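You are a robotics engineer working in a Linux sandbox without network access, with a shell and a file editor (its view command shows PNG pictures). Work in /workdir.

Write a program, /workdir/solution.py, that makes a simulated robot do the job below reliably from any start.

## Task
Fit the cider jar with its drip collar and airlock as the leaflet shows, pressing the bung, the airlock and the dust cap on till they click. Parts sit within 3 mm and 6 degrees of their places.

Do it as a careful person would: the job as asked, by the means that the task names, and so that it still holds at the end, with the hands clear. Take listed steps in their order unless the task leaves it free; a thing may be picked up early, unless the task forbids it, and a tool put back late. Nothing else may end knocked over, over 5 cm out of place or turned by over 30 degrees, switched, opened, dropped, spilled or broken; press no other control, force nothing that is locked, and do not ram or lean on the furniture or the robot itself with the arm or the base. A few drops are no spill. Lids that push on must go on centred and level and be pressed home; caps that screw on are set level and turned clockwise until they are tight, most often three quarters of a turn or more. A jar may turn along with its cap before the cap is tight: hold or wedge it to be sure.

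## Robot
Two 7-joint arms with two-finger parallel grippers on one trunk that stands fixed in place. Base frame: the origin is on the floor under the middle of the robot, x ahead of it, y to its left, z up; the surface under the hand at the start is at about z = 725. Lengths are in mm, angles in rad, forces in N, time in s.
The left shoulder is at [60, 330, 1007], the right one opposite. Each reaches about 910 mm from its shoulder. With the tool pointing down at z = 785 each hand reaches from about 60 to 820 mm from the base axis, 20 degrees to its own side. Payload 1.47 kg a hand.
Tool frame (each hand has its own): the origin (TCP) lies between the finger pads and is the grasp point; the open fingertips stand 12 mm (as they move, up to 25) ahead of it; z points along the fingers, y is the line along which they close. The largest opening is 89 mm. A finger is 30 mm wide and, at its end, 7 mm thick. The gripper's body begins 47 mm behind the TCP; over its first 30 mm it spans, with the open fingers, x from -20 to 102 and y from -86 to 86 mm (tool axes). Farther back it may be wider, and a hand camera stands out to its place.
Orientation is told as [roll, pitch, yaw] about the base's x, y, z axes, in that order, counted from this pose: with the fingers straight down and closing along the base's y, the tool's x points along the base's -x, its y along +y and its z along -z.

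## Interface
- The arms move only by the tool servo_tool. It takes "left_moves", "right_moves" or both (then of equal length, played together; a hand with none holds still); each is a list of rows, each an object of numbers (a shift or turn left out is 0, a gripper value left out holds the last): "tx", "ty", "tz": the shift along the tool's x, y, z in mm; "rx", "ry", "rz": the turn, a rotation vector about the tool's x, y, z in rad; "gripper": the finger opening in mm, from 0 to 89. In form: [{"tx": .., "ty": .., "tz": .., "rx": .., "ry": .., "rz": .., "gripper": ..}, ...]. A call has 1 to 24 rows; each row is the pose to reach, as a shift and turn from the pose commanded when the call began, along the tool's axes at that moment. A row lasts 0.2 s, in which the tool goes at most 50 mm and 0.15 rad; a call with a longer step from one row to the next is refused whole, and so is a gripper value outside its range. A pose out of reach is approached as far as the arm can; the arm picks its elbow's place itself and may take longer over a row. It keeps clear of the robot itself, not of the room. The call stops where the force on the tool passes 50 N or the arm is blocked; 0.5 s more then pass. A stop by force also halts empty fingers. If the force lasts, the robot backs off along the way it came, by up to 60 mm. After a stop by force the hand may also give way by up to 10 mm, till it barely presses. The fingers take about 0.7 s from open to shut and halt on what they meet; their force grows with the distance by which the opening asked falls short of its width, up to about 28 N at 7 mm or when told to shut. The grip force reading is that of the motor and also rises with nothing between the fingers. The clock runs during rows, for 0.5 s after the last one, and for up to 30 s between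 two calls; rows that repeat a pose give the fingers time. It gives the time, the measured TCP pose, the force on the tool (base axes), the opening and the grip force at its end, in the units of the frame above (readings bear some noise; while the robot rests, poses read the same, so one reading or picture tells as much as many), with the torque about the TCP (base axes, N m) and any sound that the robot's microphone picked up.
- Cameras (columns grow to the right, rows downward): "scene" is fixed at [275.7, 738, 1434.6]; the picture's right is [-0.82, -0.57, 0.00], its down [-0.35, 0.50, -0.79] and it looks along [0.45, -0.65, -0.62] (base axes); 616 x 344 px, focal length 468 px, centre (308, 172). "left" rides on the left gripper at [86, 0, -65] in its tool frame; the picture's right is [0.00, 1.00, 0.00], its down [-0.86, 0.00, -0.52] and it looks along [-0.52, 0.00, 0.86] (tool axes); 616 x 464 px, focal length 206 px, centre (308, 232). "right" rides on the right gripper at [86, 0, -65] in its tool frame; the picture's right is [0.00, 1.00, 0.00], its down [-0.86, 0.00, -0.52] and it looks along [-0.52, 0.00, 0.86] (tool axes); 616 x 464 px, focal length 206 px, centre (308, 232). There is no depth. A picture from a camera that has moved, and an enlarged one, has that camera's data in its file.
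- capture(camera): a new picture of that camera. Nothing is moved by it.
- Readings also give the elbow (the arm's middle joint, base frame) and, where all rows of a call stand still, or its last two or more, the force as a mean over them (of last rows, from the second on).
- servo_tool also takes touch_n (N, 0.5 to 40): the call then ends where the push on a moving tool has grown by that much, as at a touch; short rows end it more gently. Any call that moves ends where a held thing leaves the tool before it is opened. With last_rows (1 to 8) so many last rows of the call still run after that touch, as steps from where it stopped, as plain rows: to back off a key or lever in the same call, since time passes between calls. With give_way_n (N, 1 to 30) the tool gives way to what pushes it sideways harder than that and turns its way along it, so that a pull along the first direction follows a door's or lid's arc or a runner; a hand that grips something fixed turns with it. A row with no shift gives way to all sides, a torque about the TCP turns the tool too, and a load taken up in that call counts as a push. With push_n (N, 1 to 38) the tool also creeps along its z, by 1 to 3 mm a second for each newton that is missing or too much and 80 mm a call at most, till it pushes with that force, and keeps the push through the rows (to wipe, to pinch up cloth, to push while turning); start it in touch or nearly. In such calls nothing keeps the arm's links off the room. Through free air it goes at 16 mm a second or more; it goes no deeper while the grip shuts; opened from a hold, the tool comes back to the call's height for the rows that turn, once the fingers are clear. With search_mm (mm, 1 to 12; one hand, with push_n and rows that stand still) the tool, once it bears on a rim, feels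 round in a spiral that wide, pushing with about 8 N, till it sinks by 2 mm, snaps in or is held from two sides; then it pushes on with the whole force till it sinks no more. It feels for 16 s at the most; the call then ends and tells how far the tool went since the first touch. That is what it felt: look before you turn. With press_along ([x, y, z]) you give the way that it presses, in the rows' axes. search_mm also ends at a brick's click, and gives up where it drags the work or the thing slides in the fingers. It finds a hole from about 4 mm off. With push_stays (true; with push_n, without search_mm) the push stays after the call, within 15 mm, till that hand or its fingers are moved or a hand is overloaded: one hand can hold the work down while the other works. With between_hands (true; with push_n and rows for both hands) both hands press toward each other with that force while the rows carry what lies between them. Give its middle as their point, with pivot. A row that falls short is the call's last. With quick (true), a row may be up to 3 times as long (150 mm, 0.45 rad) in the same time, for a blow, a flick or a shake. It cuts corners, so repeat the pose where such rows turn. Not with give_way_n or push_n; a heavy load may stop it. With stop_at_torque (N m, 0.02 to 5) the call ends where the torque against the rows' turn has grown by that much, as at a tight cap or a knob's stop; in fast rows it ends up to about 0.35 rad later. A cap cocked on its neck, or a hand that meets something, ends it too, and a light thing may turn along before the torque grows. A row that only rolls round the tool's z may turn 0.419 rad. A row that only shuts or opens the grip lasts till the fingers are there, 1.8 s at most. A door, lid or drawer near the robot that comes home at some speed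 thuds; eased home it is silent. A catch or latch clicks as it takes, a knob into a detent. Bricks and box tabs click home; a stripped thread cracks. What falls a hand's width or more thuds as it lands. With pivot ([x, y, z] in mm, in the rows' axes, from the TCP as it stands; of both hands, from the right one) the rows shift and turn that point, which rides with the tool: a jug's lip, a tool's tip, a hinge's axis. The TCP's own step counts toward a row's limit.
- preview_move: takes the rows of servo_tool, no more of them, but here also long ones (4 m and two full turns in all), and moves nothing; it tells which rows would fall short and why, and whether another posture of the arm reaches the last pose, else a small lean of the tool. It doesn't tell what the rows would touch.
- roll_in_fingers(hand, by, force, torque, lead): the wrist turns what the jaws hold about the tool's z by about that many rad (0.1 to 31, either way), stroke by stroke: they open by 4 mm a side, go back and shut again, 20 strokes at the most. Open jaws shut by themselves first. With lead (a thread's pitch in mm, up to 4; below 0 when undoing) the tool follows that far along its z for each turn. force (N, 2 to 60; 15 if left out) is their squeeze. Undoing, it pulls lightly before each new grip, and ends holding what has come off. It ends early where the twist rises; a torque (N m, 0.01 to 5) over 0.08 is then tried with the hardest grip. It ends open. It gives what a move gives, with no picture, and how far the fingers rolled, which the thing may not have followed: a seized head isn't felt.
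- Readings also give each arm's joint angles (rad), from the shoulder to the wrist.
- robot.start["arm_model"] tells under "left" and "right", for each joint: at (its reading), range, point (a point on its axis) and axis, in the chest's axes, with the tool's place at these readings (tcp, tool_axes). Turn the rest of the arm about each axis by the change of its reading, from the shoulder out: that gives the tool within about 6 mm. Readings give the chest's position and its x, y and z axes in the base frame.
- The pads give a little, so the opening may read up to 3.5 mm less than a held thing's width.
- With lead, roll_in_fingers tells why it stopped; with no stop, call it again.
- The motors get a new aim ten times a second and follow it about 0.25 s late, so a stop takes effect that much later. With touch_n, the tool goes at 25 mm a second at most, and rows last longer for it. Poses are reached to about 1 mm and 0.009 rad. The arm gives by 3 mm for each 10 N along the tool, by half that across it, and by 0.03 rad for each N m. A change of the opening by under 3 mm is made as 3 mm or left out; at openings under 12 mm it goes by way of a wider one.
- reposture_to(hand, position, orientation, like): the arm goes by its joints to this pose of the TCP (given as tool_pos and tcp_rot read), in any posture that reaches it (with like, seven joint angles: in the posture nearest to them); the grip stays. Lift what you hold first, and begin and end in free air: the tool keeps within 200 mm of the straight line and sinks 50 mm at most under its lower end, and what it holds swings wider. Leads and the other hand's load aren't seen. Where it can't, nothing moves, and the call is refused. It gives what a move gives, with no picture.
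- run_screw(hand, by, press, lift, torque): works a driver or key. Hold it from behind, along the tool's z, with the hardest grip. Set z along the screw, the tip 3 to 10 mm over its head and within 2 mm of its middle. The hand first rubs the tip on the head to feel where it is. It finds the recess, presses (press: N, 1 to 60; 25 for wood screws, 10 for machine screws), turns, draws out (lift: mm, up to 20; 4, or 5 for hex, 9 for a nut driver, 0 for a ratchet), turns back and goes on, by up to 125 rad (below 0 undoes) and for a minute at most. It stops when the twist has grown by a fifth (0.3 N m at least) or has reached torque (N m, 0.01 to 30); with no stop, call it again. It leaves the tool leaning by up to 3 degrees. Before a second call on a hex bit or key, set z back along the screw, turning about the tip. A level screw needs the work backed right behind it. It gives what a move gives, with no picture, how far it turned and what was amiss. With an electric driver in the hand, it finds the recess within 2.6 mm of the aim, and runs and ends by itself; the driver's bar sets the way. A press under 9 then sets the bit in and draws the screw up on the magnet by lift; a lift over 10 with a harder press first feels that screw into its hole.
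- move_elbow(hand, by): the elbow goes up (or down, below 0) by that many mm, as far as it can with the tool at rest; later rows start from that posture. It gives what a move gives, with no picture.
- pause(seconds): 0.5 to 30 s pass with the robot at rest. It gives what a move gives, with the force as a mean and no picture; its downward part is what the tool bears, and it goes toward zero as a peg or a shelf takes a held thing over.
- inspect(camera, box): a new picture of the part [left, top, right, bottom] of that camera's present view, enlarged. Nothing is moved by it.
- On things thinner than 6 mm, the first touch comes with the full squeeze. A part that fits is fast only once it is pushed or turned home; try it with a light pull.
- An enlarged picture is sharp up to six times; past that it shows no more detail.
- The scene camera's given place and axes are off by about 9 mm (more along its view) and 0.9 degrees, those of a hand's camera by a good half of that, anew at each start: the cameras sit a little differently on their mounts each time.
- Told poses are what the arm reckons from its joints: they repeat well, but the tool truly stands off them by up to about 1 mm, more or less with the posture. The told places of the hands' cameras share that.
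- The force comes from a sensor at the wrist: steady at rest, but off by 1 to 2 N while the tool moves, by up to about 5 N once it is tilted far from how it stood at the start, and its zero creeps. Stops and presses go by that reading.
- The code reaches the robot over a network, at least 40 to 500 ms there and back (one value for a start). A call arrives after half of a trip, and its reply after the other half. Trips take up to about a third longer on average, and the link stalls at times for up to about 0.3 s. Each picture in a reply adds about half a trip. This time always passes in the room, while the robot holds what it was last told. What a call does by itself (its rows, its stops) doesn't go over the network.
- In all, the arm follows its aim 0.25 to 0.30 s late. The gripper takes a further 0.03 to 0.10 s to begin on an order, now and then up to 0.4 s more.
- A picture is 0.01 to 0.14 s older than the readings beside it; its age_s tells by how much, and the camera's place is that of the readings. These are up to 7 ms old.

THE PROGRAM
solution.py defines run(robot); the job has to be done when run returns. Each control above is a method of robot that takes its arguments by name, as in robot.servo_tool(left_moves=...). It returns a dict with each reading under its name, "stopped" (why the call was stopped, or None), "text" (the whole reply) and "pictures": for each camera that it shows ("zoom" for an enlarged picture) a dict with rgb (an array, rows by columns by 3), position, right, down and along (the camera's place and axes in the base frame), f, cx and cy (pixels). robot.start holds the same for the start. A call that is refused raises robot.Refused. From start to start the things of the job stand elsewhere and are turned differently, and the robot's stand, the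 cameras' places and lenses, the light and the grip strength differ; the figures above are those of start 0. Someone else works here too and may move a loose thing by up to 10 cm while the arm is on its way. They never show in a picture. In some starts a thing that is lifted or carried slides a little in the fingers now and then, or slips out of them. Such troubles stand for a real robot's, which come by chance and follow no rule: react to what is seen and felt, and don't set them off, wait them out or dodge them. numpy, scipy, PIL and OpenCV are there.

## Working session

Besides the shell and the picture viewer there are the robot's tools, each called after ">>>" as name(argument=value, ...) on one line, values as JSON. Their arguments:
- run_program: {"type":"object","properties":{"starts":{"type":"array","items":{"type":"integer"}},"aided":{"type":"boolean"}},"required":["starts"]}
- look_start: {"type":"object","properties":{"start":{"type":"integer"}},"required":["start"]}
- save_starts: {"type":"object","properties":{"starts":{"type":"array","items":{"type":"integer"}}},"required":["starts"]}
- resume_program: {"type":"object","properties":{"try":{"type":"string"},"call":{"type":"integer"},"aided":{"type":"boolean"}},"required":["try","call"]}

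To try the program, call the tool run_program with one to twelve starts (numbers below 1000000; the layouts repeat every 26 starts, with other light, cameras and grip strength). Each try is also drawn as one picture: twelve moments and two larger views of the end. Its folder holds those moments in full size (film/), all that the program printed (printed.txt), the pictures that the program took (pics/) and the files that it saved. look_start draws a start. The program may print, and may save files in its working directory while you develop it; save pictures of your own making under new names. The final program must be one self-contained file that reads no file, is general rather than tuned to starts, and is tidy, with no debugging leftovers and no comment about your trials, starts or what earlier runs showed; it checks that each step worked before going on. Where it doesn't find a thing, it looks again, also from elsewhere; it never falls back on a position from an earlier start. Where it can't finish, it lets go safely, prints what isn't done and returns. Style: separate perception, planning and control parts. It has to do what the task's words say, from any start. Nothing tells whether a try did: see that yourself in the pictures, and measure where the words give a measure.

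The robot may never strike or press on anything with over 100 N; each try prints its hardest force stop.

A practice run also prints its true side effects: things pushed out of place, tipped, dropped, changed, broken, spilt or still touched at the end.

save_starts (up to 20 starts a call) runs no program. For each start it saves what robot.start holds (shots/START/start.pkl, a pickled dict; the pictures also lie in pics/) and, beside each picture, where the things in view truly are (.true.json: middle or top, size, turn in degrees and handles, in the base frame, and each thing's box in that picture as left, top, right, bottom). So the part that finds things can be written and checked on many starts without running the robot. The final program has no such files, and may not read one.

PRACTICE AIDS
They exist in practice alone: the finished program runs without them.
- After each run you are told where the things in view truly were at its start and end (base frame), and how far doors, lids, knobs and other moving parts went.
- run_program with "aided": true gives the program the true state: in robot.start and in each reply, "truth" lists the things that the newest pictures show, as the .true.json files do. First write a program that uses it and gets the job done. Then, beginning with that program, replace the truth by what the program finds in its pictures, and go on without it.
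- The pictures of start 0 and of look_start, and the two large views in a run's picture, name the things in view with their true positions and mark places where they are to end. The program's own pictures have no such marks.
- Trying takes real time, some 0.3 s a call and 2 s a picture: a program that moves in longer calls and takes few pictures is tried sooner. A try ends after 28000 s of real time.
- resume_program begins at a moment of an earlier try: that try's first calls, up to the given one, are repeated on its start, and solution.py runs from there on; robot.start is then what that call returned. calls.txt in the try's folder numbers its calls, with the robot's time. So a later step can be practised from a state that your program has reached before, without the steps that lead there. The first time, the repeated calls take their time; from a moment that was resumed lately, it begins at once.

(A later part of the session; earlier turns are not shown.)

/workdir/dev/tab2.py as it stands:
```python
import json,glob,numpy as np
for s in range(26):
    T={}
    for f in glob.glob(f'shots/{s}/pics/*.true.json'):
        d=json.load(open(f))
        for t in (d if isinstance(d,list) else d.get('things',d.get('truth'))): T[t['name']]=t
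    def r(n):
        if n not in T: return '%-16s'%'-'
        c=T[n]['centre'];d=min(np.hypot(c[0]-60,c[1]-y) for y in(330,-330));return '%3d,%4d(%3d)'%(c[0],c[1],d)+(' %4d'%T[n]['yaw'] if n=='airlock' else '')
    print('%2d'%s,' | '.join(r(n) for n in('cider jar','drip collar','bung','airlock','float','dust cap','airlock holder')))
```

```bash
cd /workdir; cat dev/src/d_chain.py dev/src/e_plan.py
```

```text
# ======================================================================================
# Planning: arm kinematics
# ======================================================================================

LINKS = np.array([(0, 0, 0), (0, 0, 0), (0, 0, 0), (52.5, 0, 293), (-77.5, 0, 342.5), (0, 0, 0),
                  (-76, 0, 97)])
FLANGE = pose((0, 0, 150), np.diag([-1.0, -1.0, 1.0]))
ARM_SPHERES = ((2, (0, 0, 90), 62), (2, (0, 0, 180), 62), (3, (0, 0, 0), 77), (3, (-77, 0, 90), 62),
               (4, (0, 0, -170), 60), (4, (0, 0, -110), 64), (4, (0, 0, -55), 66),
               (4, (0, 0, 0), 64), (5, (-38, 0, 0), 57), (5, (-76, 0, 0), 57),
               (5, (-76, 0, 40), 52), (5, (-76, 0, 80), 49))     # link, centre, radius with margin


def dot(a, b):
    return np.einsum("...i,...i", a, b)


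class Chain:
    """One arm's joints. Postures are joint angles, counted the same way round for both arms."""

    def __init__(self, model, chest):
        self.shoulder = np.array(chest) + model["point"][0]
        self.low, self.high = np.array(model["range"]).T
        self.signs = np.where(np.arange(7) % 2, 1.0, np.sign(model["axis"][0][2]))
        self.outward = math.copysign(1.0, self.shoulder[1])

    def frames(self, postures):
        """The frames of the seven links and of the tool."""
        postures = np.asarray(postures, float)
        frame, frames = pose(self.shoulder), []
        for joint, offset in enumerate(LINKS):
            a, b = (2, 0) if joint % 2 else (0, 1)
            link = np.broadcast_to(pose(offset), postures.shape[:-1] + (4, 4)).copy()
            link[..., a, a] = link[..., b, b] = np.cos(postures[..., joint])
            link[..., b, a] = np.sin(postures[..., joint])
            link[..., a, b] = -link[..., b, a]
            frame = frame @ link
            frames.append(frame)
        return np.stack(frames + [frame @ FLANGE], axis=-3)

    def tool(self, postures):
        return self.frames(postures)[..., 7, :, :]

    def spheres(self, postures):
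        """Centres and radii of spheres that cover the arm."""
        links, centres, radii = (np.array(column) for column in zip(*ARM_SPHERES))
        frames = self.frames(postures)[..., links, :3, :]
        return dot(frames[..., :3], centres[:, None]) + frames[..., 3], radii

    def postures(self, tools, samples=72):
        """Postures that reach some tool poses, a pair for each angle of the last joint, or NaN."""
        flange = (np.asarray(tools) @ inverse(FLANGE))[..., None, :3, :]
        q7 = np.tile(np.linspace(self.low[6], self.high[6], samples), 2)
        cosine, sine = np.cos(q7)[:, None], np.sin(q7)[:, None]
        x6 = cosine * flange[..., 0] - sine * flange[..., 1]
        y6 = sine * flange[..., 0] + cosine * flange[..., 1]
        z6 = flange[..., 2]
        span = flange[..., 3] - LINKS[6, 0] * x6 - LINKS[6, 2] * z6 - self.shoulder
        along, length = unit(span), np.linalg.norm(span, axis=-1)
        upper, fore = np.linalg.norm(LINKS[3:5], axis=1)
        upper_lean, fore_lean = np.arctan2(LINKS[3:5, 0], LINKS[3:5, 2])
        with np.errstate(invalid="ignore", divide="ignore"):
            bend = np.arccos((length ** 2 - upper ** 2 - fore ** 2) / (2 * upper * fore))
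            off = fore_lean - np.arctan2(upper * np.sin(bend), fore + upper * np.cos(bend))
            across = unit(along - dot(along, y6)[..., None] * y6)
            swing = np.repeat((1, -1), samples) * np.arccos(np.cos(off) / dot(along, across))
        z4 = np.cos(swing)[..., None] * across + np.sin(swing)[..., None] * np.cross(y6, across)
        x4 = (along - np.cos(off)[..., None] * z4) / np.sin(off)[..., None]
        y4 = np.cross(z4, x4)
        q4 = bend + upper_lean - fore_lean
        x3 = np.cos(q4)[..., None] * x4 + np.sin(q4)[..., None] * z4
        z3 = np.cross(x3, y4)
        side = np.where(x3[..., 2] > 0, -1, 1)
        return np.stack([np.arctan2(side * z3[..., 1], side * z3[..., 0]),
                         side * np.arccos(np.clip(z3[..., 2], -1, 1)),
                         np.arctan2(side * y4[..., 2], -side * x3[..., 2]), q4,
                         np.arctan2(-dot(y6, x4), dot(y6, y4)),
                         np.arctan2(dot(z6, np.cross(y6, z4)), dot(z6, z4)),
                         np.broadcast_to(q7, q4.shape)], axis=-1)

    def strain(self, postures):
        """How awkward postures are: elbow out, wrist twisted, near a limit or at full stretch."""
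        q1, q2, q3, q4, q5, q6, q7 = np.moveaxis(postures, -1, 0)
        room = np.minimum(postures - self.low, self.high - postures)
        cost = (1.5 * (np.sin(q2) * np.sin(q3)) ** 2 + 0.1 * q3 ** 2 + 0.12 * q5 ** 2
                + 0.03 * q7 ** 2 + 4 * np.maximum(1.2 - q4, 0) ** 2
                + 10 * (np.maximum(0.35 - room, 0) ** 2).sum(-1))
        usable = (room > 0.08).all(-1) & (q4 > 0.62) & (q6 < 2.2) & (np.abs(q1) < 2.2)
        return np.where(usable, cost, np.inf)

    def easiest(self, tool):
        postures = self.postures(tool)
        return postures[self.strain(postures).argmin()]

    def follow(self, posture, target, steps=8):
        """The posture after a straight move of the tool with the least joint motion, or None."""
        posture = np.array(posture)
        for goal in between(self.tool(posture), target, [*np.arange(1, steps) / steps, 1, 1, 1]):
            frames = self.frames(posture)
            tool = frames[7]
            axes = frames[np.arange(7), :3, 2 - np.arange(7) % 2]
            jacobian = np.hstack([np.cross(axes, tool[:3, 3] - frames[:7, :3, 3]) / 1000, axes]).T
            error = np.concatenate([(goal[:3, 3] - tool[:3, 3]) / 1000,
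                                    turn_vector(goal[:3, :3] @ tool[:3, :3].T)])
            posture += jacobian.T @ np.linalg.solve(jacobian @ jacobian.T + 1e-5 * np.eye(6), error)
        reached = gap(self.tool(posture), target)[0] < 0.5 and np.isfinite(self.strain(posture))
        return posture if reached else None

# ======================================================================================
# Planning: grasps, stances and routes
# ======================================================================================

PITCHES = np.arange(-12, 12) * math.pi / 12
AZIMUTHS = np.arange(32) * math.pi / 16
PLAY = 14.0         # the fingers open this much wider than a part
HOVER = 70.0        # a hand comes in from this far above


def finger_points(opening):
    return np.array([(x, y, z) for low, high in finger_boxes(opening)
                     for x in (low[0], 0, high[0]) for y in (low[1], high[1])
                     for z in (low[2], high[2])])


def hand_spheres(openings, held=None):
    """Centres and radii of spheres that cover the hand and its load, in the tool frame."""
    knuckle = max(openings) / 4 + 45
    bulk = np.array([(0, 0, -112, 44), (0, 0, -70, 27), (-35, 0, -103, 22), (55, 0, -102, 24),
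                     *((x, side * y, z, r) for side in (1, -1) for x, y, z, r in
                       ((0, 27, -70, 26), (0, knuckle, -68, 19), (86, 14, -73, 24)))])
    points = [finger_points(opening) for opening in openings]
    if held is not None:
        points += [held.circle(r, z, 10)[0] for r, z in held.shape.outside]
    points = np.vstack(points)
    return np.vstack([bulk[:, :3], points]), np.append(bulk[:, 3], np.zeros(len(points)))


def way_out(tool):
    """The most upward direction in which open fingers slide clear of a part."""
    return unit(UP - tool[..., 2:3, 1] * tool[..., :3, 1])


class Obstacles:
    """The surveyed heights, the table's sides, known bodies and the other arm."""

    def __init__(self, survey, bodies, spheres):
        self.bodies, self.spheres = bodies, spheres
        self.sides = survey.low[1] - 30, survey.high[1] + 30
        heights = np.where(GRID[..., 0] < survey.low[0] + 30, TABLE, survey.heights)
        self.levels = np.arange(TABLE + 10, TALLEST + 1, 10, dtype=np.float32)
        self.planes = np.dstack([
            np.minimum(cv2.distanceTransform((heights <= level - 10).astype(np.uint8), cv2.DIST_L2, 5), 40)
            for level in self.levels]) * CELL

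    def distance(self, points):
        """The distance from some points to the nearest obstacle other than the table."""
        above = np.maximum(points[..., 2:].astype(np.float32) - self.levels, 0)
        distance = np.sqrt((in_grid(self.planes, points) ** 2 + above ** 2).min(-1)) - 5
        distance = np.minimum(distance, np.minimum(points[..., 1] - self.sides[0],
                                                   self.sides[1] - points[..., 1]))
        for body in self.bodies:
            distance = np.minimum(distance, body.distance(points))
        for centre, radius in zip(*self.spheres):
            distance = np.minimum(distance, np.linalg.norm(points - centre, axis=-1) - radius - 10)
        return distance

    def free_places(self, near, count):
        """Roomy places on the table for setting a part down, the handiest first."""
        places = GRID[40:100:3, ::3].reshape(-1, 2)
        room = self.distance(on_level(places, TABLE + 5))
        costs = (np.maximum(130 - room, 0) ** 2 / 12 + np.linalg.norm(places - near[:2], axis=1) / 3
                 + np.linalg.norm(places - (540, 0), axis=1))
        chosen = []
        for _ in range(count):
            chosen.append(places[costs.argmin()])
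            costs[np.linalg.norm(places - chosen[-1], axis=1) < 120] = np.inf
        return chosen


@lru_cache
def contact_map(shape, pitch):
    """Places for a part's middle between the fingers, and how well the pads hold it at each."""
    tip = fingertip(2 * shape.radius)
    centres = np.stack(np.meshgrid(np.arange(-39, 40.0), 0.0, np.arange(-30, 35.0) + tip), -1)
    centres = centres.reshape(-1, 3)
    heights = np.arange(0.5, shape.height)
    wall = heights[shape.distance(np.full_like(heights, shape.radius), heights) < 1.6]
    x, _, z = (centres[:, None] + (wall[:, None] - shape.height / 2) * held_axis(pitch)).T
    inside = np.min([15 - abs(x), tip - z, z - tip + 36], axis=0)
    quality = np.clip(inside, 0, 7).sum(0)
    off_middle = np.linalg.norm(centres - (0, 0, tip - 12), axis=1)
    return centres, np.minimum(quality, 130) - 0.02 * off_middle ** 2, quality


def held_axis(pitch):
    return np.array([math.sin(pitch), 0.0, -math.cos(pitch)])


def best_hold(shape, pitch, floors):
    """The best pose for a part in the tool frame, and its quality, that keeps the fingers above
    some floors, each a normal in the tool frame and a depth under the part's middle."""
    centres, merit, quality = contact_map(shape, pitch)
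    corners = np.vstack([finger_points(2 * shape.radius + play) for play in (0, PLAY)])
    for normal, depth in floors:
        merit = np.where(centres @ normal - depth <= (corners @ normal).min(), merit, -np.inf)
    best, axis = merit.argmax(), held_axis(pitch)
    return (Body(shape, centres[best] - shape.height / 2 * axis, axis),
            quality[best] * np.isfinite(merit[best]))


def holding(held, body, azimuth):
    """The tool pose that puts a held part in the place of a body, from one of the sides round it."""
    side = np.cross(body.axis, UP) if abs(body.axis[2]) < 0.99 else np.cross(body.axis, (1, 0, 0))
    frame = np.column_stack([np.cross(unit(side), body.axis), unit(side), body.axis])
    axes = frame @ leaning(azimuth, math.atan2(held.axis[0], -held.axis[2]))
    axes = turn(np.cross(axes @ held.axis, body.axis)) @ axes
    return pose(body.foot - axes @ held.foot, axes)


def hold_depth(held):
    """How deep a held part can go into its host before the fingers come near the host's top."""
    seat = SEATS[held.shape]
    free = ((finger_points(2 * held.shape.radius) - held.foot) @ held.axis).min()
    return seat.depth if seat.free < seat.depth and held.shape is not FLOAT else min(seat.depth, free - 3)


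@dataclass(frozen=True, eq=False)
class Stance:
    """A tool pose, the posture to take it in, and the part that the hand holds there."""
    cost: float
    tool: np.ndarray
    posture: np.ndarray
    held: Body


class Planner:
    """Plans for one arm among obstacles."""

    def __init__(self, chain, obstacles):
        self.chain, self.obstacles = chain, obstacles

    def _clearances(self, centres, radii):
        return self.obstacles.distance(centres) - radii, centres[..., 2] - radii - TABLE

    def stances(self, tools, helds, openings, extra=0.0):
        """The usable ones of some tool poses, the best first."""
        if not len(tools):
            return []
        tools = np.array(tools)
        centres, radii = hand_spheres(openings)
        centres = centres @ tools[:, :3, :3].transpose(0, 2, 1) + tools[:, None, :3, 3]
        costs = np.zeros(len(tools)) + extra
        for back in (0, 25, 50, HOVER):
            room, height = self._clearances(centres + back * way_out(tools)[:, None], radii)
            tight = np.maximum(18 - np.where(radii > 0, np.minimum(room, height), room + 6), 0)
            costs += (tight ** 2 * np.where(radii > 0, 1 / 300, 1 / 6000)).sum(1)
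            costs[(room.min(1) < 0.5) | (height.min(1) < 1)] = np.inf
        usable = np.flatnonzero(np.isfinite(costs))
        postures = self.chain.postures(tools[usable])
        strains = self.chain.strain(postures)
        order = np.argsort(strains, axis=1)[:, :24:2]
        postures = np.nan_to_num(np.take_along_axis(postures, order[..., None], 1))
        room = np.minimum(*self._clearances(*self.chain.spheres(postures))).min(-1)
        strains = (np.take_along_axis(strains, order, 1) + np.maximum(25 - room, 0) ** 2 / 500
                   + np.where(room < 0, np.inf, 0))
        found = [Stance(costs[i] + strain.min(), tools[i], posture[strain.argmin()], helds[i])
                 for i, strain, posture in zip(usable, strains, postures) if strain.min() < np.inf]
        return sorted(found, key=lambda stance: stance.cost)

    def placings(self, held, bodies):
        """Stances that put a held part in the place of one of some bodies."""
        tools = [holding(held, body, azimuth) for body in bodies
                 for azimuth in (AZIMUTHS if abs(body.axis[2]) > 0.7 else (0, math.pi))]
        tools = [tool for tool in tools if tool[2, 2] < 0.35]
        width = 2 * held.shape.radius
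        return self.stances(tools, [held] * len(tools), (width, width + PLAY))

    def grasps(self, body, pitch, floor):
        """Stances that take a body at a pitch, with the fingers above a floor of its next place."""
        shape, tools, helds, costs = body.shape, [], [], []
        for azimuth in AZIMUTHS:
            up = holding(Body(shape, np.zeros(3), held_axis(pitch)), body, azimuth)[2, :3]
            if up[2] > 0.1 or up[0] < -0.65:
                continue
            held, quality = best_hold(shape, pitch, [floor, (up, body.centre[2] - TABLE - 2)])
            if quality > 14:
                tools.append(holding(held, body, azimuth))
                helds.append(held)
                costs.append(15 / quality + 2 * up[1] ** 2 + 2 * min(up[0], 0) ** 2)
        width = 2 * shape.radius
        return self.stances(tools, helds, (width, width + PLAY), np.array(costs))

    def _room_along(self, start, goal, spheres):
        """The least clearance at each of some postures between two."""
        postures = np.linspace(start, goal, 2 + int(np.abs(goal - start).max() / 0.03))
        tools = self.chain.tool(postures)
        centres = spheres[0] @ tools[:, :3, :3].transpose(0, 2, 1) + tools[:, None, :3, 3]
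        hand = np.minimum(*self._clearances(centres, spheres[1])).min(1)
        return np.minimum(hand, np.minimum(*self._clearances(*self.chain.spheres(postures))).min(1) + 15)

    def route(self, start, goal, opening, held=None, via=None):
        """Postures that lead clear of everything from one posture to another, or None."""
        spheres = hand_spheres([opening], held)

        def clear(a, b, margin):
            return self._room_along(a, b, spheres).min() >= margin

        def lifts(posture):
            found, margin = [(0, posture)], min(18, self._room_along(posture, posture, spheres).min() - 4)
            for height in (40, 80, 130, 190, 260, 330):
                higher = self.chain.follow(found[-1][1], raised(self.chain.tool(posture), height), 3)
                if higher is None or not clear(posture, higher, margin):
                    break
                found.append((height, higher))
            return found

        pairs = sorted(itertools.product(lifts(start), lifts(goal)), key=lambda p: p[0][0] + p[1][0])
        for stops in ([], [via]) if via is not None else ([],):
            for (_, first), (_, last) in pairs:
                way = [first, *stops, last]
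                if all(clear(a, b, 18) for a, b in zip(way, way[1:])):
                    way = [start, *way, goal]
                    return [posture for a, b in zip(way, way[1:]) for posture in
                            np.linspace(a, b, 1 + math.ceil(np.abs(b - a).max() / 0.8))[1:]]
        return None

    def route_to(self, start, stance, tool, opening, held=None, via=None):
        """A route to a tool pose near a stance, from which a straight move leads to the stance."""
        goal = self.chain.follow(stance.posture, tool)
        return None if goal is None else self.route(start, goal, opening, held, via)


def fitting_options(planner, body, jar):
    """Ways for one arm to take a part straight to its seat: (cost, grasp stance)."""
    shape, seat, options = body.shape, SEATS[body.shape], []
    for pitch in PITCHES[(PITCHES > -0.3) & (PITCHES < 1.85)]:
        grasps = planner.grasps(body, pitch, (held_axis(pitch), shape.height / 2 - seat.free))
        ends = grasps and planner.placings(grasps[0].held, [release_pose(grasps[0].held, jar)])
        options += [(grasp.cost + end.cost + 0.6 * (pitch - seat.pitch) ** 2, grasp)
                    for grasp in grasps[:4] for end in ends[:1]]
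    return options


def release_pose(held, jar):
    """Where a held part is when the fingers let it go."""
    body = seated(held.shape, jar)
    return upright(held.shape, body.at(SEATS[held.shape].depth - hold_depth(held)))


def resting_poses(shape, places, kind):
    if kind == "lying":
        return [lying(shape, place, azimuth) for place in places for azimuth in AZIMUTHS[::2]]
    return [standing(shape, place, 1 if kind == "upright" else -1) for place in places]


def staging_options(planner, body, kind):
    """Ways for one arm to set a part down elsewhere, upright or lying: (cost, grasp stance)."""
    shape, options = body.shape, []
    goals = resting_poses(shape, planner.obstacles.free_places(body.centre, 3), kind)
    for pitch, side in itertools.product(PITCHES, (0, math.pi) if kind == "lying" else (0,)):
        up = holding(Body(shape, np.zeros(3), held_axis(pitch)), goals[0], side)[2, :3]
        if up[2] > -0.3 or up[0] < -0.65:
            continue
        grasps = planner.grasps(body, pitch, (up, goals[0].centre[2] - TABLE - 2))
        ends = grasps and planner.placings(grasps[0].held, goals)
        options += [(grasp.cost + end.cost, grasp) for grasp in grasps[:4] for end in ends[:1]]
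    return options
```

```bash
cd /workdir; cat dev/src/f_hand.py dev/exp6.py dev/rec.py dev/lib.py dev/t10.py
```

```text
# ======================================================================================
# Control: one arm with its gripper and camera
# ======================================================================================

class Setback(Exception):
    """A step did not go as planned."""


class Hand:
    """Carries out moves and takes pictures; raises Setback where a move is cut short."""

    def __init__(self, robot, side):
        self.robot, self.side = robot, side
        self.chain = Chain(robot.start["arm_model"][side], robot.start["chest position"])
        self.mount = Mount(CAMERA)
        self.reply = robot.start
        self.sounds = ""

    def reading(self, name):
        return np.array(self.reply[f"{self.side}_{name}"], float)

    @property
    def pose(self):
        axes = Rotation.from_euler("xyz", self.reading("tcp_rot")).as_matrix() @ FINGERS_DOWN
        return pose(self.reading("tool_pos"), axes)

    @property
    def posture(self):
        return self.reading("joint angles") * self.chain.signs

    @property
    def opening(self):
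        return float(self.reading("gripper_width"))

    def _call(self, control, **arguments):
        """Runs a control of the robot; tells whether it ended at a touch that was asked for."""
        try:
            self.reply = control(**arguments)
        except self.robot.Refused as refusal:
            raise Setback(f"a move was refused: {refusal}") from refusal
        self.sounds += self.reply.get("heard") or ""
        reason = self.reply["stopped"]
        if reason and "as much as was asked" not in reason:
            raise Setback(reason)
        return bool(reason)

    def _servo(self, rows, **options):
        return self._call(self.robot.servo_tool, **{f"{self.side}_moves": rows}, **options)

    @staticmethod
    def _row(shift, spin=(0.0, 0.0, 0.0)):
        return dict(zip(("tx", "ty", "tz", "rx", "ry", "rz"), map(float, (*shift, *spin))))

    def move(self, target, stride=25.0, touch=None):
        """Goes straight to a pose, `stride` mm to a row; tells whether a touch ended the move."""
        distance, angle = gap(self.pose, target)
        count = max(1, math.ceil(distance / stride), math.ceil(angle / 0.1))
        if count > 22:
            middle, = between(self.pose, target, [0.5])
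            return self.move(middle, stride, touch) or self.move(target, stride, touch)
        change = inverse(self.pose) @ target
        shares = [*np.arange(1, count) / count, 1, 1, 1]
        rows = [self._row(share * change[:3, 3], share * turn_vector(change[:3, :3]))
                for share in shares]
        return self._servo(rows, **({"touch_n": touch} if touch else {}))

    def nudge(self, shift):
        """Shifts the pose last asked for, in base axes; gives the mean force at the end."""
        self._servo([self._row(np.asarray(shift, float) @ self.pose[:3, :3])] * 3)
        return self.reading("mean force")

    def travel(self, postures):
        for posture in postures:
            tool = self.chain.tool(posture)
            angles = Rotation.from_matrix(tool[:3, :3] @ FINGERS_DOWN).as_euler("xyz")
            self._call(self.robot.reposture_to, hand=self.side, position=tool[:3, 3].tolist(),
                       orientation=angles.tolist(), like=(posture * self.chain.signs).tolist())

    def grip(self, opening):
        self._servo([{"gripper": float(np.clip(opening, 0, FULL_OPENING))}])

    def view(self):
        return self._view(self.robot.capture(camera=self.side)["pictures"][self.side])

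    def close_view(self, point, size):
        """An enlarged view of about `size` mm round a point."""
        return self._view(self._enlarged(point, size))

    def _view(self, picture):
        return View(picture, self.mount, self.opening + 0.1)

    def _enlarged(self, point, size):
        whole = self.robot.start["pictures"][self.side]
        frame = np.array(whole["rgb"].shape[1::-1])
        local = apply(inverse(self.pose @ self.mount.frame), point)
        scale = whole["f"] / max(local[2], 1.0)
        half = frame / frame[1] * np.clip(size * scale / 2, frame[1] / 14, frame[1] / 2 - 1)
        centre = np.clip(local[:2] * scale + (whole["cx"], whole["cy"]), half, frame - half)
        box = [int(edge) for edge in (*(centre - half), *(centre + half))]
        return self.robot.inspect(camera=self.side, box=box)["pictures"]["zoom"]

    def calibrate(self):
        """Finds where the camera truly sits; tells whether the pictures bore that out."""
        pictures, openings = [], []
        for opening in (25, 70):
            self.grip(opening)
            pictures.append(self._enlarged(apply(self.pose, (0, 0, 5)), max(65, opening + 15)))
            openings.append(self.opening + 0.1)
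        self.mount, support = calibrate_mount(pictures, openings)
        return support > 0.55

SPOTS=((430,340,1080,.54),(780,330,1070,.6),(760,80,1070,.6))
def run(robot):
    import pickle
    H=[Hand(robot,s) for s in('left','right')];T={t['name']:t for t in robot.start['truth']};out=[]
    def to(h,q,n=1):
        t=h.reply['time_s'];q0=h.posture
        for k in range(1,n+1): h.travel([q0+(q-q0)*k/n])

    def spot(h,k):
        x,y,z,t=SPOTS[k];return h.chain.easiest(pose((x,y*h.chain.outward,z),leaning(0,t)))
    for h in H: to(h,spot(h,0))
    for h in H:
        print(h.calibrate(),end=' ')
        for k in range(3):
            if k: to(h,spot(h,k),k*2-1)
            v=h.view();out.append(dict(kind='wide',side=h.side,k=k,v={a:b for a,b in v.__dict__.items() if a!='rgb'}))
            for n,t in T.items():
                c=np.array(t['centre'],float)
                d=[np.hypot(c[0]-x-40,c[1]-y*s) for s in(1,-1) for x,y,_,_ in SPOTS]
                if np.argmin(d)==k+3*(h.side=='right'):
                    if n==JAR.name: c[2]=880
                    z=h.close_view(c,130);out.append(dict(kind=n,side=h.side,k=k,v={a:b for a,b in z.__dict__.items() if a!='rgb'}))
        to(h,spot(h,0))
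    pickle.dump(out,open('views.pkl','wb'))


# ---------------------------------------------------------------- dev recorder
import pickle as _pickle
np.set_printoptions(precision=2, suppress=True, linewidth=170)
_LOG = []
class _Rec:
    def __init__(self, robot):
        self._r = robot; self.Refused = robot.Refused; self.start = robot.start
        _LOG.append(('start', {}, robot.start))
    def __getattr__(self, name):
        f = getattr(self._r, name)
        def call(**kw):
            r = f(**kw); _LOG.append((name, kw, r)); return r
        return call
_run = run
def run(robot):
    try: _run(_Rec(robot))
    finally:
        for _, _, r in _LOG:
            r['pictures'] = {k: {**p, 'rgb': None} for k, p in r.get('pictures', {}).items()}
        _pickle.dump(_LOG, open('calls.pkl', 'wb'))
import json,glob,pickle,sys,os
for f in sorted(glob.glob('/workdir/dev/src/*.py')): exec(compile(open(f).read(),f,'exec'))
sys.path.insert(0,'/workdir/dev');from mont import mont
np.set_printoptions(precision=2,suppress=True,linewidth=170)
def things(s):
    T={}
    for f in glob.glob(f'/workdir/shots/{s}/pics/*.true.json'):
        for t in json.load(open(f))['things']: T[t['name']]=t
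    return T
def bodies(T):
    B={}
    for sh in (JAR,)+PARTS:
        if sh.name not in T: continue
        t=T[sh.name];c=np.array(t['centre'],float)
        if sh is AIRLOCK: a=-heading(np.radians(t['yaw']));c[2]=743.5;B[sh]=Body(sh,c-42.5*a,a)
        else: B[sh]=upright(sh,(c[0],c[1],725))
    return B
def start(s): return pickle.load(open(f'/workdir/shots/{s}/start.pkl','rb'))
STARTS=sorted(int(x) for x in os.listdir('/workdir/shots'))
SURV=sorted(glob.glob('/workdir/runs/02[567]_start*'),key=lambda d:int(d.split('start')[1]))
def survey(d):
    V=pickle.load(open(d+'/views.pkl','rb'));L=pickle.load(open(d+'/calls.pkl','rb'))
    fs=[f for f in sorted(glob.glob(d+'/pics/*.png')) if not f.split('/')[-1].startswith('000')]
    n=[sum(v['side']==s for v in V) for s in('left','right')];cal=fs[:2]+fs[2+n[0]:4+n[0]];fs=[f for f in fs if f not in cal];assert len(fs)==len(V)
    for v,f in zip(V,fs):
        w=View.__new__(View);w.__dict__.update(v['v']);w.rgb=cv2.imread(f)[:,:,::-1].copy();v['v']=w
    s=int(d.split('start')[1]);T={t['name']:t for t in L[0][2]['truth']}
    return s,V,T,cal,L
def overlay(v,bs,others=()):
    im=v.rgb[:,:,::-1].copy();e=visible_edges(v,bs,others)
    if len(e.points):
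        px,n,o,f=match_edges(v,e,2.5)
        for u,oo,ff in zip(px,o,f): cv2.circle(im,tuple(np.round(u).astype(int)),1,(0,255,0) if abs(oo)<1 and ff>.6 else (0,255,255) if ff>.6 else (0,0,255),-1)
    return im
exec(open('/workdir/dev/lib.py').read())
import time
def setup(d):
    s,V,T,cal,L=survey(d);W=[v for v in V if v['kind']=='wide'];B=bodies(T);S0=L[0][2]
    tint={v['side']:table_tint(v['v']) for v in W if v['k']==0}
    S=Survey([Colours(v['v'],tint[v['side']]) for v in W],PARTS);S.heights[GRID[...,0]<440]=TABLE;S.clear(B[JAR])
    C=[Chain(S0['arm_model'][k],S0['chest position']) for k in('left','right')]
    park=[c.easiest(pose((300,340*c.outward,1110),leaning(0,.2))) for c in C]
    def planners(stack):
        out=[]
        for i in (0,1):
            o=C[1-i];a=o.spheres(park[1-i]);h=hand_spheres([0]);n=(h[1]>0).sum()
            out.append(Planner(C[i],Obstacles(S,stack,(np.vstack([a[0],apply(o.tool(park[1-i]),h[0][:n])]),np.r_[a[1],h[1][:n]]))))
        return out
    return s,S,B,C,park,planners
if __name__=='__main__':
  for d in SURV[int(sys.argv[1])::int(sys.argv[2])]:
    s,S,B,C,park,planners=setup(d);stack=[B[JAR]];out=[];t=time.time()
    for sh in PARTS:
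        S.clear(B[sh]);P=planners(stack)
        O=sorted([(c,g,i) for i in(0,1) for c,g in fitting_options(P[i],B[sh],B[JAR])],key=lambda o:o[0])
        if not O: out.append('%-26s'%'none')
        else:
            c,g,i=O[0];w=2*sh.radius;hov=shifted(g.tool,HOVER*way_out(g.tool))
            P2=planners(stack+[B[sh]])[i];r=P2.route_to(park[i],g,hov,w+PLAY)
            e=P[i].placings(g.held,[release_pose(g.held,B[JAR])])[0]
            r2=r and P[i].route_to(r[-1],e,raised(e.tool,hold_depth(g.held)+30),w,g.held)
            out.append('%s %4.1f p%4.0f t%3.0f s%3.0f %s %s'%('LR'[i],c,np.degrees(np.arctan2(g.held.axis[0],-g.held.axis[2])),np.degrees(np.arcsin(g.tool[2,0])),np.degrees(np.arcsin(g.tool[2,1])),len(r) if r else '-',len(r2) if r2 else '-'))
        stack=stack+[seated(sh,B[JAR])]
    print('%2d'%s,' | '.join(out),round(time.time()-t),flush=True)
```

```bash
cd /workdir; cat dev/exp4.py dev/exp5.py; python3 dev/tab2.py
```

```text
def mk(t,r): return Mount(CAMERA@pose(t,turn(np.radians(r))))
def truth(robot,*n):
    r=robot.capture(camera='scene');print('   truth',[(t['name'],t['centre'],t['tilt']) for t in r['truth'] if t['name'] in n+('cider jar',)]);return {t['name']:t for t in r['truth']}
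def run(robot):
    L,R=H(robot,'left'),H(robot,'right');T={t['name']:t for t in robot.start['truth']}
    def rest(h): h.last=robot.reposture_to(hand=h.side,position=[430,SHOULDER[h.side][1]*1.1,1050],orientation=Rotation.from_matrix(leaning(0,.3)@FINGERS_DOWN).as_euler('xyz').tolist(),like=[0,-.5,0,2.3,0,1,0])
    for h in (L,R): rest(h);h.servo([{}]*2);h.calib()
    jar=upright(JAR,(*T['cider jar']['centre'][:2],725));stack=[jar]
    for shape,h,tilt,tipz,depth in [(COLLAR,L,0,2,30),(COLLAR,L,0,2,30),(BUNG,L,0,20,25),(AIRLOCK,R,0,0,35),(FLOAT,R,0.45,28,0),(CAP,R,0.45,2,20)]:
        print('=====',shape.name)
        t=T[shape.name];b=upright(shape,(*t['centre'][:2],725));w=2*shape.radius;az=bearing(b.foot-SHOULDER[h.side])
        if shape is AIRLOCK:
            a=-heading(np.radians(t['yaw']));b=Body(shape,b.foot+18.5*UP-42.5*a,a)
            gp=lambda b: pose(b.at(60)+UP*(fingertip(w)-14),leaning(bearing(b.axis),0))
        else:
            A=leaning(az,tilt);s,c=math.sin(tilt),math.cos(tilt)
            gp=lambda b: pose(b.at(tipz)-A@[-15*min(1,tilt*3),0,fingertip(w)]+UP*(15*s*(1-min(1,tilt*3))),A)
        G=gp(b);top=G.copy();top[2,3]=960
        h.go(top,w=w+16);h.go(raised(G,70));print(h.g('joint angles'))
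        v=h.look(b.centre,max(w,shape.height)+35)
        (b,),f=fit_bodies([v],[b],[slide(X,6),slide(Y,6),slide(UP,3)]+([swing(UP,.1)] if shape is AIRLOCK else []));draw(v,[b]);print('fit',b.centre,f.support)
        G=h.pose@inverse(v.tool)@gp(b);h.go(G,step=20,tag='down');held=b.moved(inverse(gp(b)))
        h.grip(w-9);h.go(raised(G,60),step=20,tag='lift')
        if h.g('gripper_width')<w-6: T.update(truth(robot));h.go(top);continue
        def inhand(held,v):
            P=v.tool;b=held.moved(P)
            (b,),f=fit_bodies([v],[b],[slide(P[:3,0],5),slide(P[:3,2],5),slide(P[:3,1],.9),swing(P[:3,1],.16),swing(np.cross(P[:3,1],P[:3,:3]@held.axis),.03)]);n=b.moved(inverse(P))
            print('inhand',n.foot-held.foot,np.degrees(np.cross(held.axis,n.axis)),round(f.support,2),f.count);return n
        v=h.look(apply(h.pose,held.centre),max(w,shape.height)+35);held=inhand(held,v);draw(v,[held.moved(v.tool)]);h.go(top)
        az=bearing(jar.foot-SHOULDER[h.side]);A=leaning(az,np.pi/2 if shape is AIRLOCK else tilt)
        def pp(foot):
            a=A@held.axis;B=turn(np.cross(a,UP))@A;return pose(foot-B@held.foot,B)
        tgt=stack[-1] if shape is not CAP else stack[-2]
        if shape is BUNG: tgt=stack[0]
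        up=h.pose;up[2,3]=max(960,pp(tgt.top+25*UP)[2,3]);h.go(up)
        if shape is AIRLOCK: h.go(pose(pp(tgt.top+45*UP-90*heading(az))[:3,3],leaning(az,0.3)))
        if h.g('gripper_width')<w-5: return
        off=0
        for hh,back in ((20,0 if shape is AIRLOCK else 50),(10,0),(4,0)):
            G=shifted(pp(tgt.top+hh*UP-back*heading(az)),off);h.go(raised(G,5));h.go(G,step=5);h.go(G,tag='above')
            v=h.look(tgt.top+(35 if shape is AIRLOCK else 5)*UP,130 if shape is AIRLOCK else 90);P=v.tool;off=h.pose[:3,3]-P[:3,3]
            held=inhand(held,v if not back else h.look(apply(h.pose,held.centre),max(w,shape.height)+35))
            grp=[tgt]+(stack[:2] if shape is AIRLOCK else [])
            g,f=fit_bodies([v],grp,[slide(X,4),slide(Y,4),slide(UP,2.)],[held.moved(P)]);print('target',g[0].top,f.support,f.count,'foot',held.moved(P).foot)
            draw(v,g+[held.moved(P)])
            if hh==20 or f.support>.7: tgt=g[0]
            if shape is COLLAR: stack[0]=tgt
        G=shifted(pp(tgt.top+4*UP),off);h.go(G,step=5);h.go(G);z0=G[2,3]-4
        h.go(raised(G,-4-(25 if shape is FLOAT else depth)),step=3,touch_n=3,tag='touch');print('depth',z0-h.pose[2,3])
        if shape not in(FLOAT,COLLAR):
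            for F in (8,12,16,20,24,28,32,38):
                r=h.servo([{}]*4,'push',push_n=F,press_along=(-h.pose[2,:3]).tolist());print('depth',round(z0-h.pose[2,3],1),h.g('wrist_torque'))
                if r.get('heard'): break
        nb=upright(shape,(*tgt.top[:2],tgt.top[2]-(z0-h.pose[2,3])))
        h.grip(w+14);h.go(raised(h.pose,50),step=20);truth(robot,shape.name)
        v=h.look(nb.top,100);draw(v,[nb],stack);stack.append(nb)
        h.go(raised(h.pose,30));rest(h)
TILT=1.3
def run(robot):
    h=H(robot,'right');h.servo([{}]*2);az=bearing(np.array([476,131,0])-SHOULDER['right'])
    def wrench():
        F=np.array(h.g('mean force'))-F0;T=np.array(h.g('wrist_torque'))-T0
        return F,T+np.cross(h.pose[:3,3]-(474.8,132.3,892),F)/1000,T+np.cross(h.pose[:3,3]-(474.8,132.3,960),F)/1000
    def step(d,w=(0,0,0),say=True):
        A=h.pose[:3,:3];row=dict(zip(('tx','ty','tz','rx','ry','rz'),map(float,np.r_[np.array(d)@A,np.array(w)@A])))
        r=h.servo([row]*3);F,M,C=wrench()
        if say or r.get('heard'): print('  ',h.pose[2,3],F,M[:2],C[:2])
        return r.get('heard')
    h.grip(58);h.go(raised(h.pose,40));h.grip(0)
    c=np.array([474.0,131.5,968])+np.array([.8,.8,0])
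    A=turn(heading(az)*.2)@leaning(az,TILT);k=np.array([[-14.6,s*6.6,fingertip(0)-.4] for s in(1,-1)])@A.T;k=k[k[:,2].argmin()]
    G=pose(c+UP*6-k,A);h.go(raised(G,20));h.go(G);h.go(G);h.servo([{}]*3);F0=np.array(h.g('mean force'));T0=np.array(h.g('wrist_torque'))
    h.go(raised(G,-15),step=2,touch_n=2);step((0,0,0))
    for k in range(30):
        F=wrench()[0]
        if 'pop' in (step(np.r_[.2*F[:2],-1.5]) or ''): return
        if wrench()[0][2]>30: break
 0 676,  97(658) | 602, 302(542) | 474, 170(443) | 808, -71(791)  -52 | 673, -53(672) | 521, -38(545) | -               
 1 644, 212(595) | 713, 380(654) | 620, 380(562) | 845, 178(799)    3 | 543,  84(542) | 645,-163(608) | -               
 2 694, 135(663) | 828, 378(769) | 720, 359(660) | 500, 198(459)  114 | 656, 280(598) | 824, 186(777) | -               
 3 614, 154(581) | 778, 346(718) | 672, 321(612) | 782, 265(724)    4 | 840, 198(791) | 562,-135(538) | 790,  10(797)
 4 574, 118(556) | 656, 299(596) | 716,  48(714) | 833,  52(821)  -47 | 547, -35(569) | 494,-207(451) | -               
 5 657, 174(617) | 729, 496(689) | 707, 357(647) | 798, -51(788)  -64 | 507,  54(525) | 599,  26(618) | 690,  10(706)
 6 502, 208(458) | 695, 376(636) | 644, 242(590) | 587,-245(533)   88 | 614, -56(618) | 781, -90(759) | 740,-190(694)
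 7 569, -33(589) | 559, 252(505) | 845, 188(797) | 651, 157(615)  -73 | 617,-190(574) | 835, -21(834) | -               
 8 599, 141(571) | 764, 547(736) | 754, 338(694) | 663, -41(668) -175 | 669, 349(609) | 771,-133(737) | -               
 9 545,  86(542) | 635, 367(576) | 731,  44(729) | 547, -71(551)   19 | 640,-100(623) | 619,-253(564) | 740, -90(721)
10 628, 194(584) | 620, 481(580) | 678, 357(618) | 813, 190(765) -110 | 599,  20(621) | 499, -14(540) | -               
11 485, 127(470) | 652, 340(592) | 656,  85(644) | 831, -36(825) -138 | 632, -87(621) | 623,-202(577) | -               
12 534, 156(504) | 611, 311(551) | 649, 535(623) | 793, 159(752) -109 | 770, 258(713) | 622,-148(590) | 740,  10(751)
13 529, 353(469) | 705, 282(646) | 620, 167(583) | 679, 130(650)  -90 | 761,  30(762) | 524,-317(464) | 690, -90(674)
14 476, 131(461) | 481, 299(422) | 504, 443(458) | 553,-151(524) -110 | 676,  48(677) | 515, -43(537) | -               
15 729, 155(691) | 572, 176(534) | 832, -73(813) | 585,-115(567)   83 | 544, 106(533) | 606,-242(553) | -               
16 720, 137(687) | 613, 407(558) | 860, -50(847) | 649,-139(619) -140 | 640, -14(660) | 604,-244(550) | -               
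17 528,  -9(567) | 712, 320(652) | 633, 268(576) | 713,  57(707)  -68 | 838,  41(829) | 630,-219(580) | -               
18 608,  20(629) | 538, 212(492) | 609, 280(551) | 495,-191(456) -179 | 793,  -8(800) | 623,-367(564) | -               
19 601, 282(543) | 675,  50(675) | 508,  96(505) | 514,-196(473)  143 | 715,-386(657) | 619,-140(590) | -               
20 723, 385(665) | 477, 387(420) | 599, 176(560) | 449,-104(449)  -26 | 589,-118(569) | 592,-237(540) | 690, -90(674)
21 514, -17(551) | 682, 333(622) | 543, 245(490) | 470,-344(410)   32 | 737, -56(730) | 581,-170(545) | -               
22 522,  83(523) | 634, 339(574) | 603, 248(549) | 588,-172(551)    4 | 744,  15(753) | 607, -55(612) | 690, -90(674)
23 579, 165(544) | 694, 542(668) | 495, 362(436) | 615,   8(641)   35 | 588,-137(562) | 790, -92(767) | 690, -40(693)
24 540, 208(495) | 679, 424(626) | 704, 148(669) | 627,  19(646)  -51 | 642,-173(602) | 811,  -4(818) | 740, -90(721)
25 472,  65(489) | 593, 356(533) | 625, 142(595) | 656,  68(651) -118 | 795, 105(768) | 452,-231(404) | -               
```

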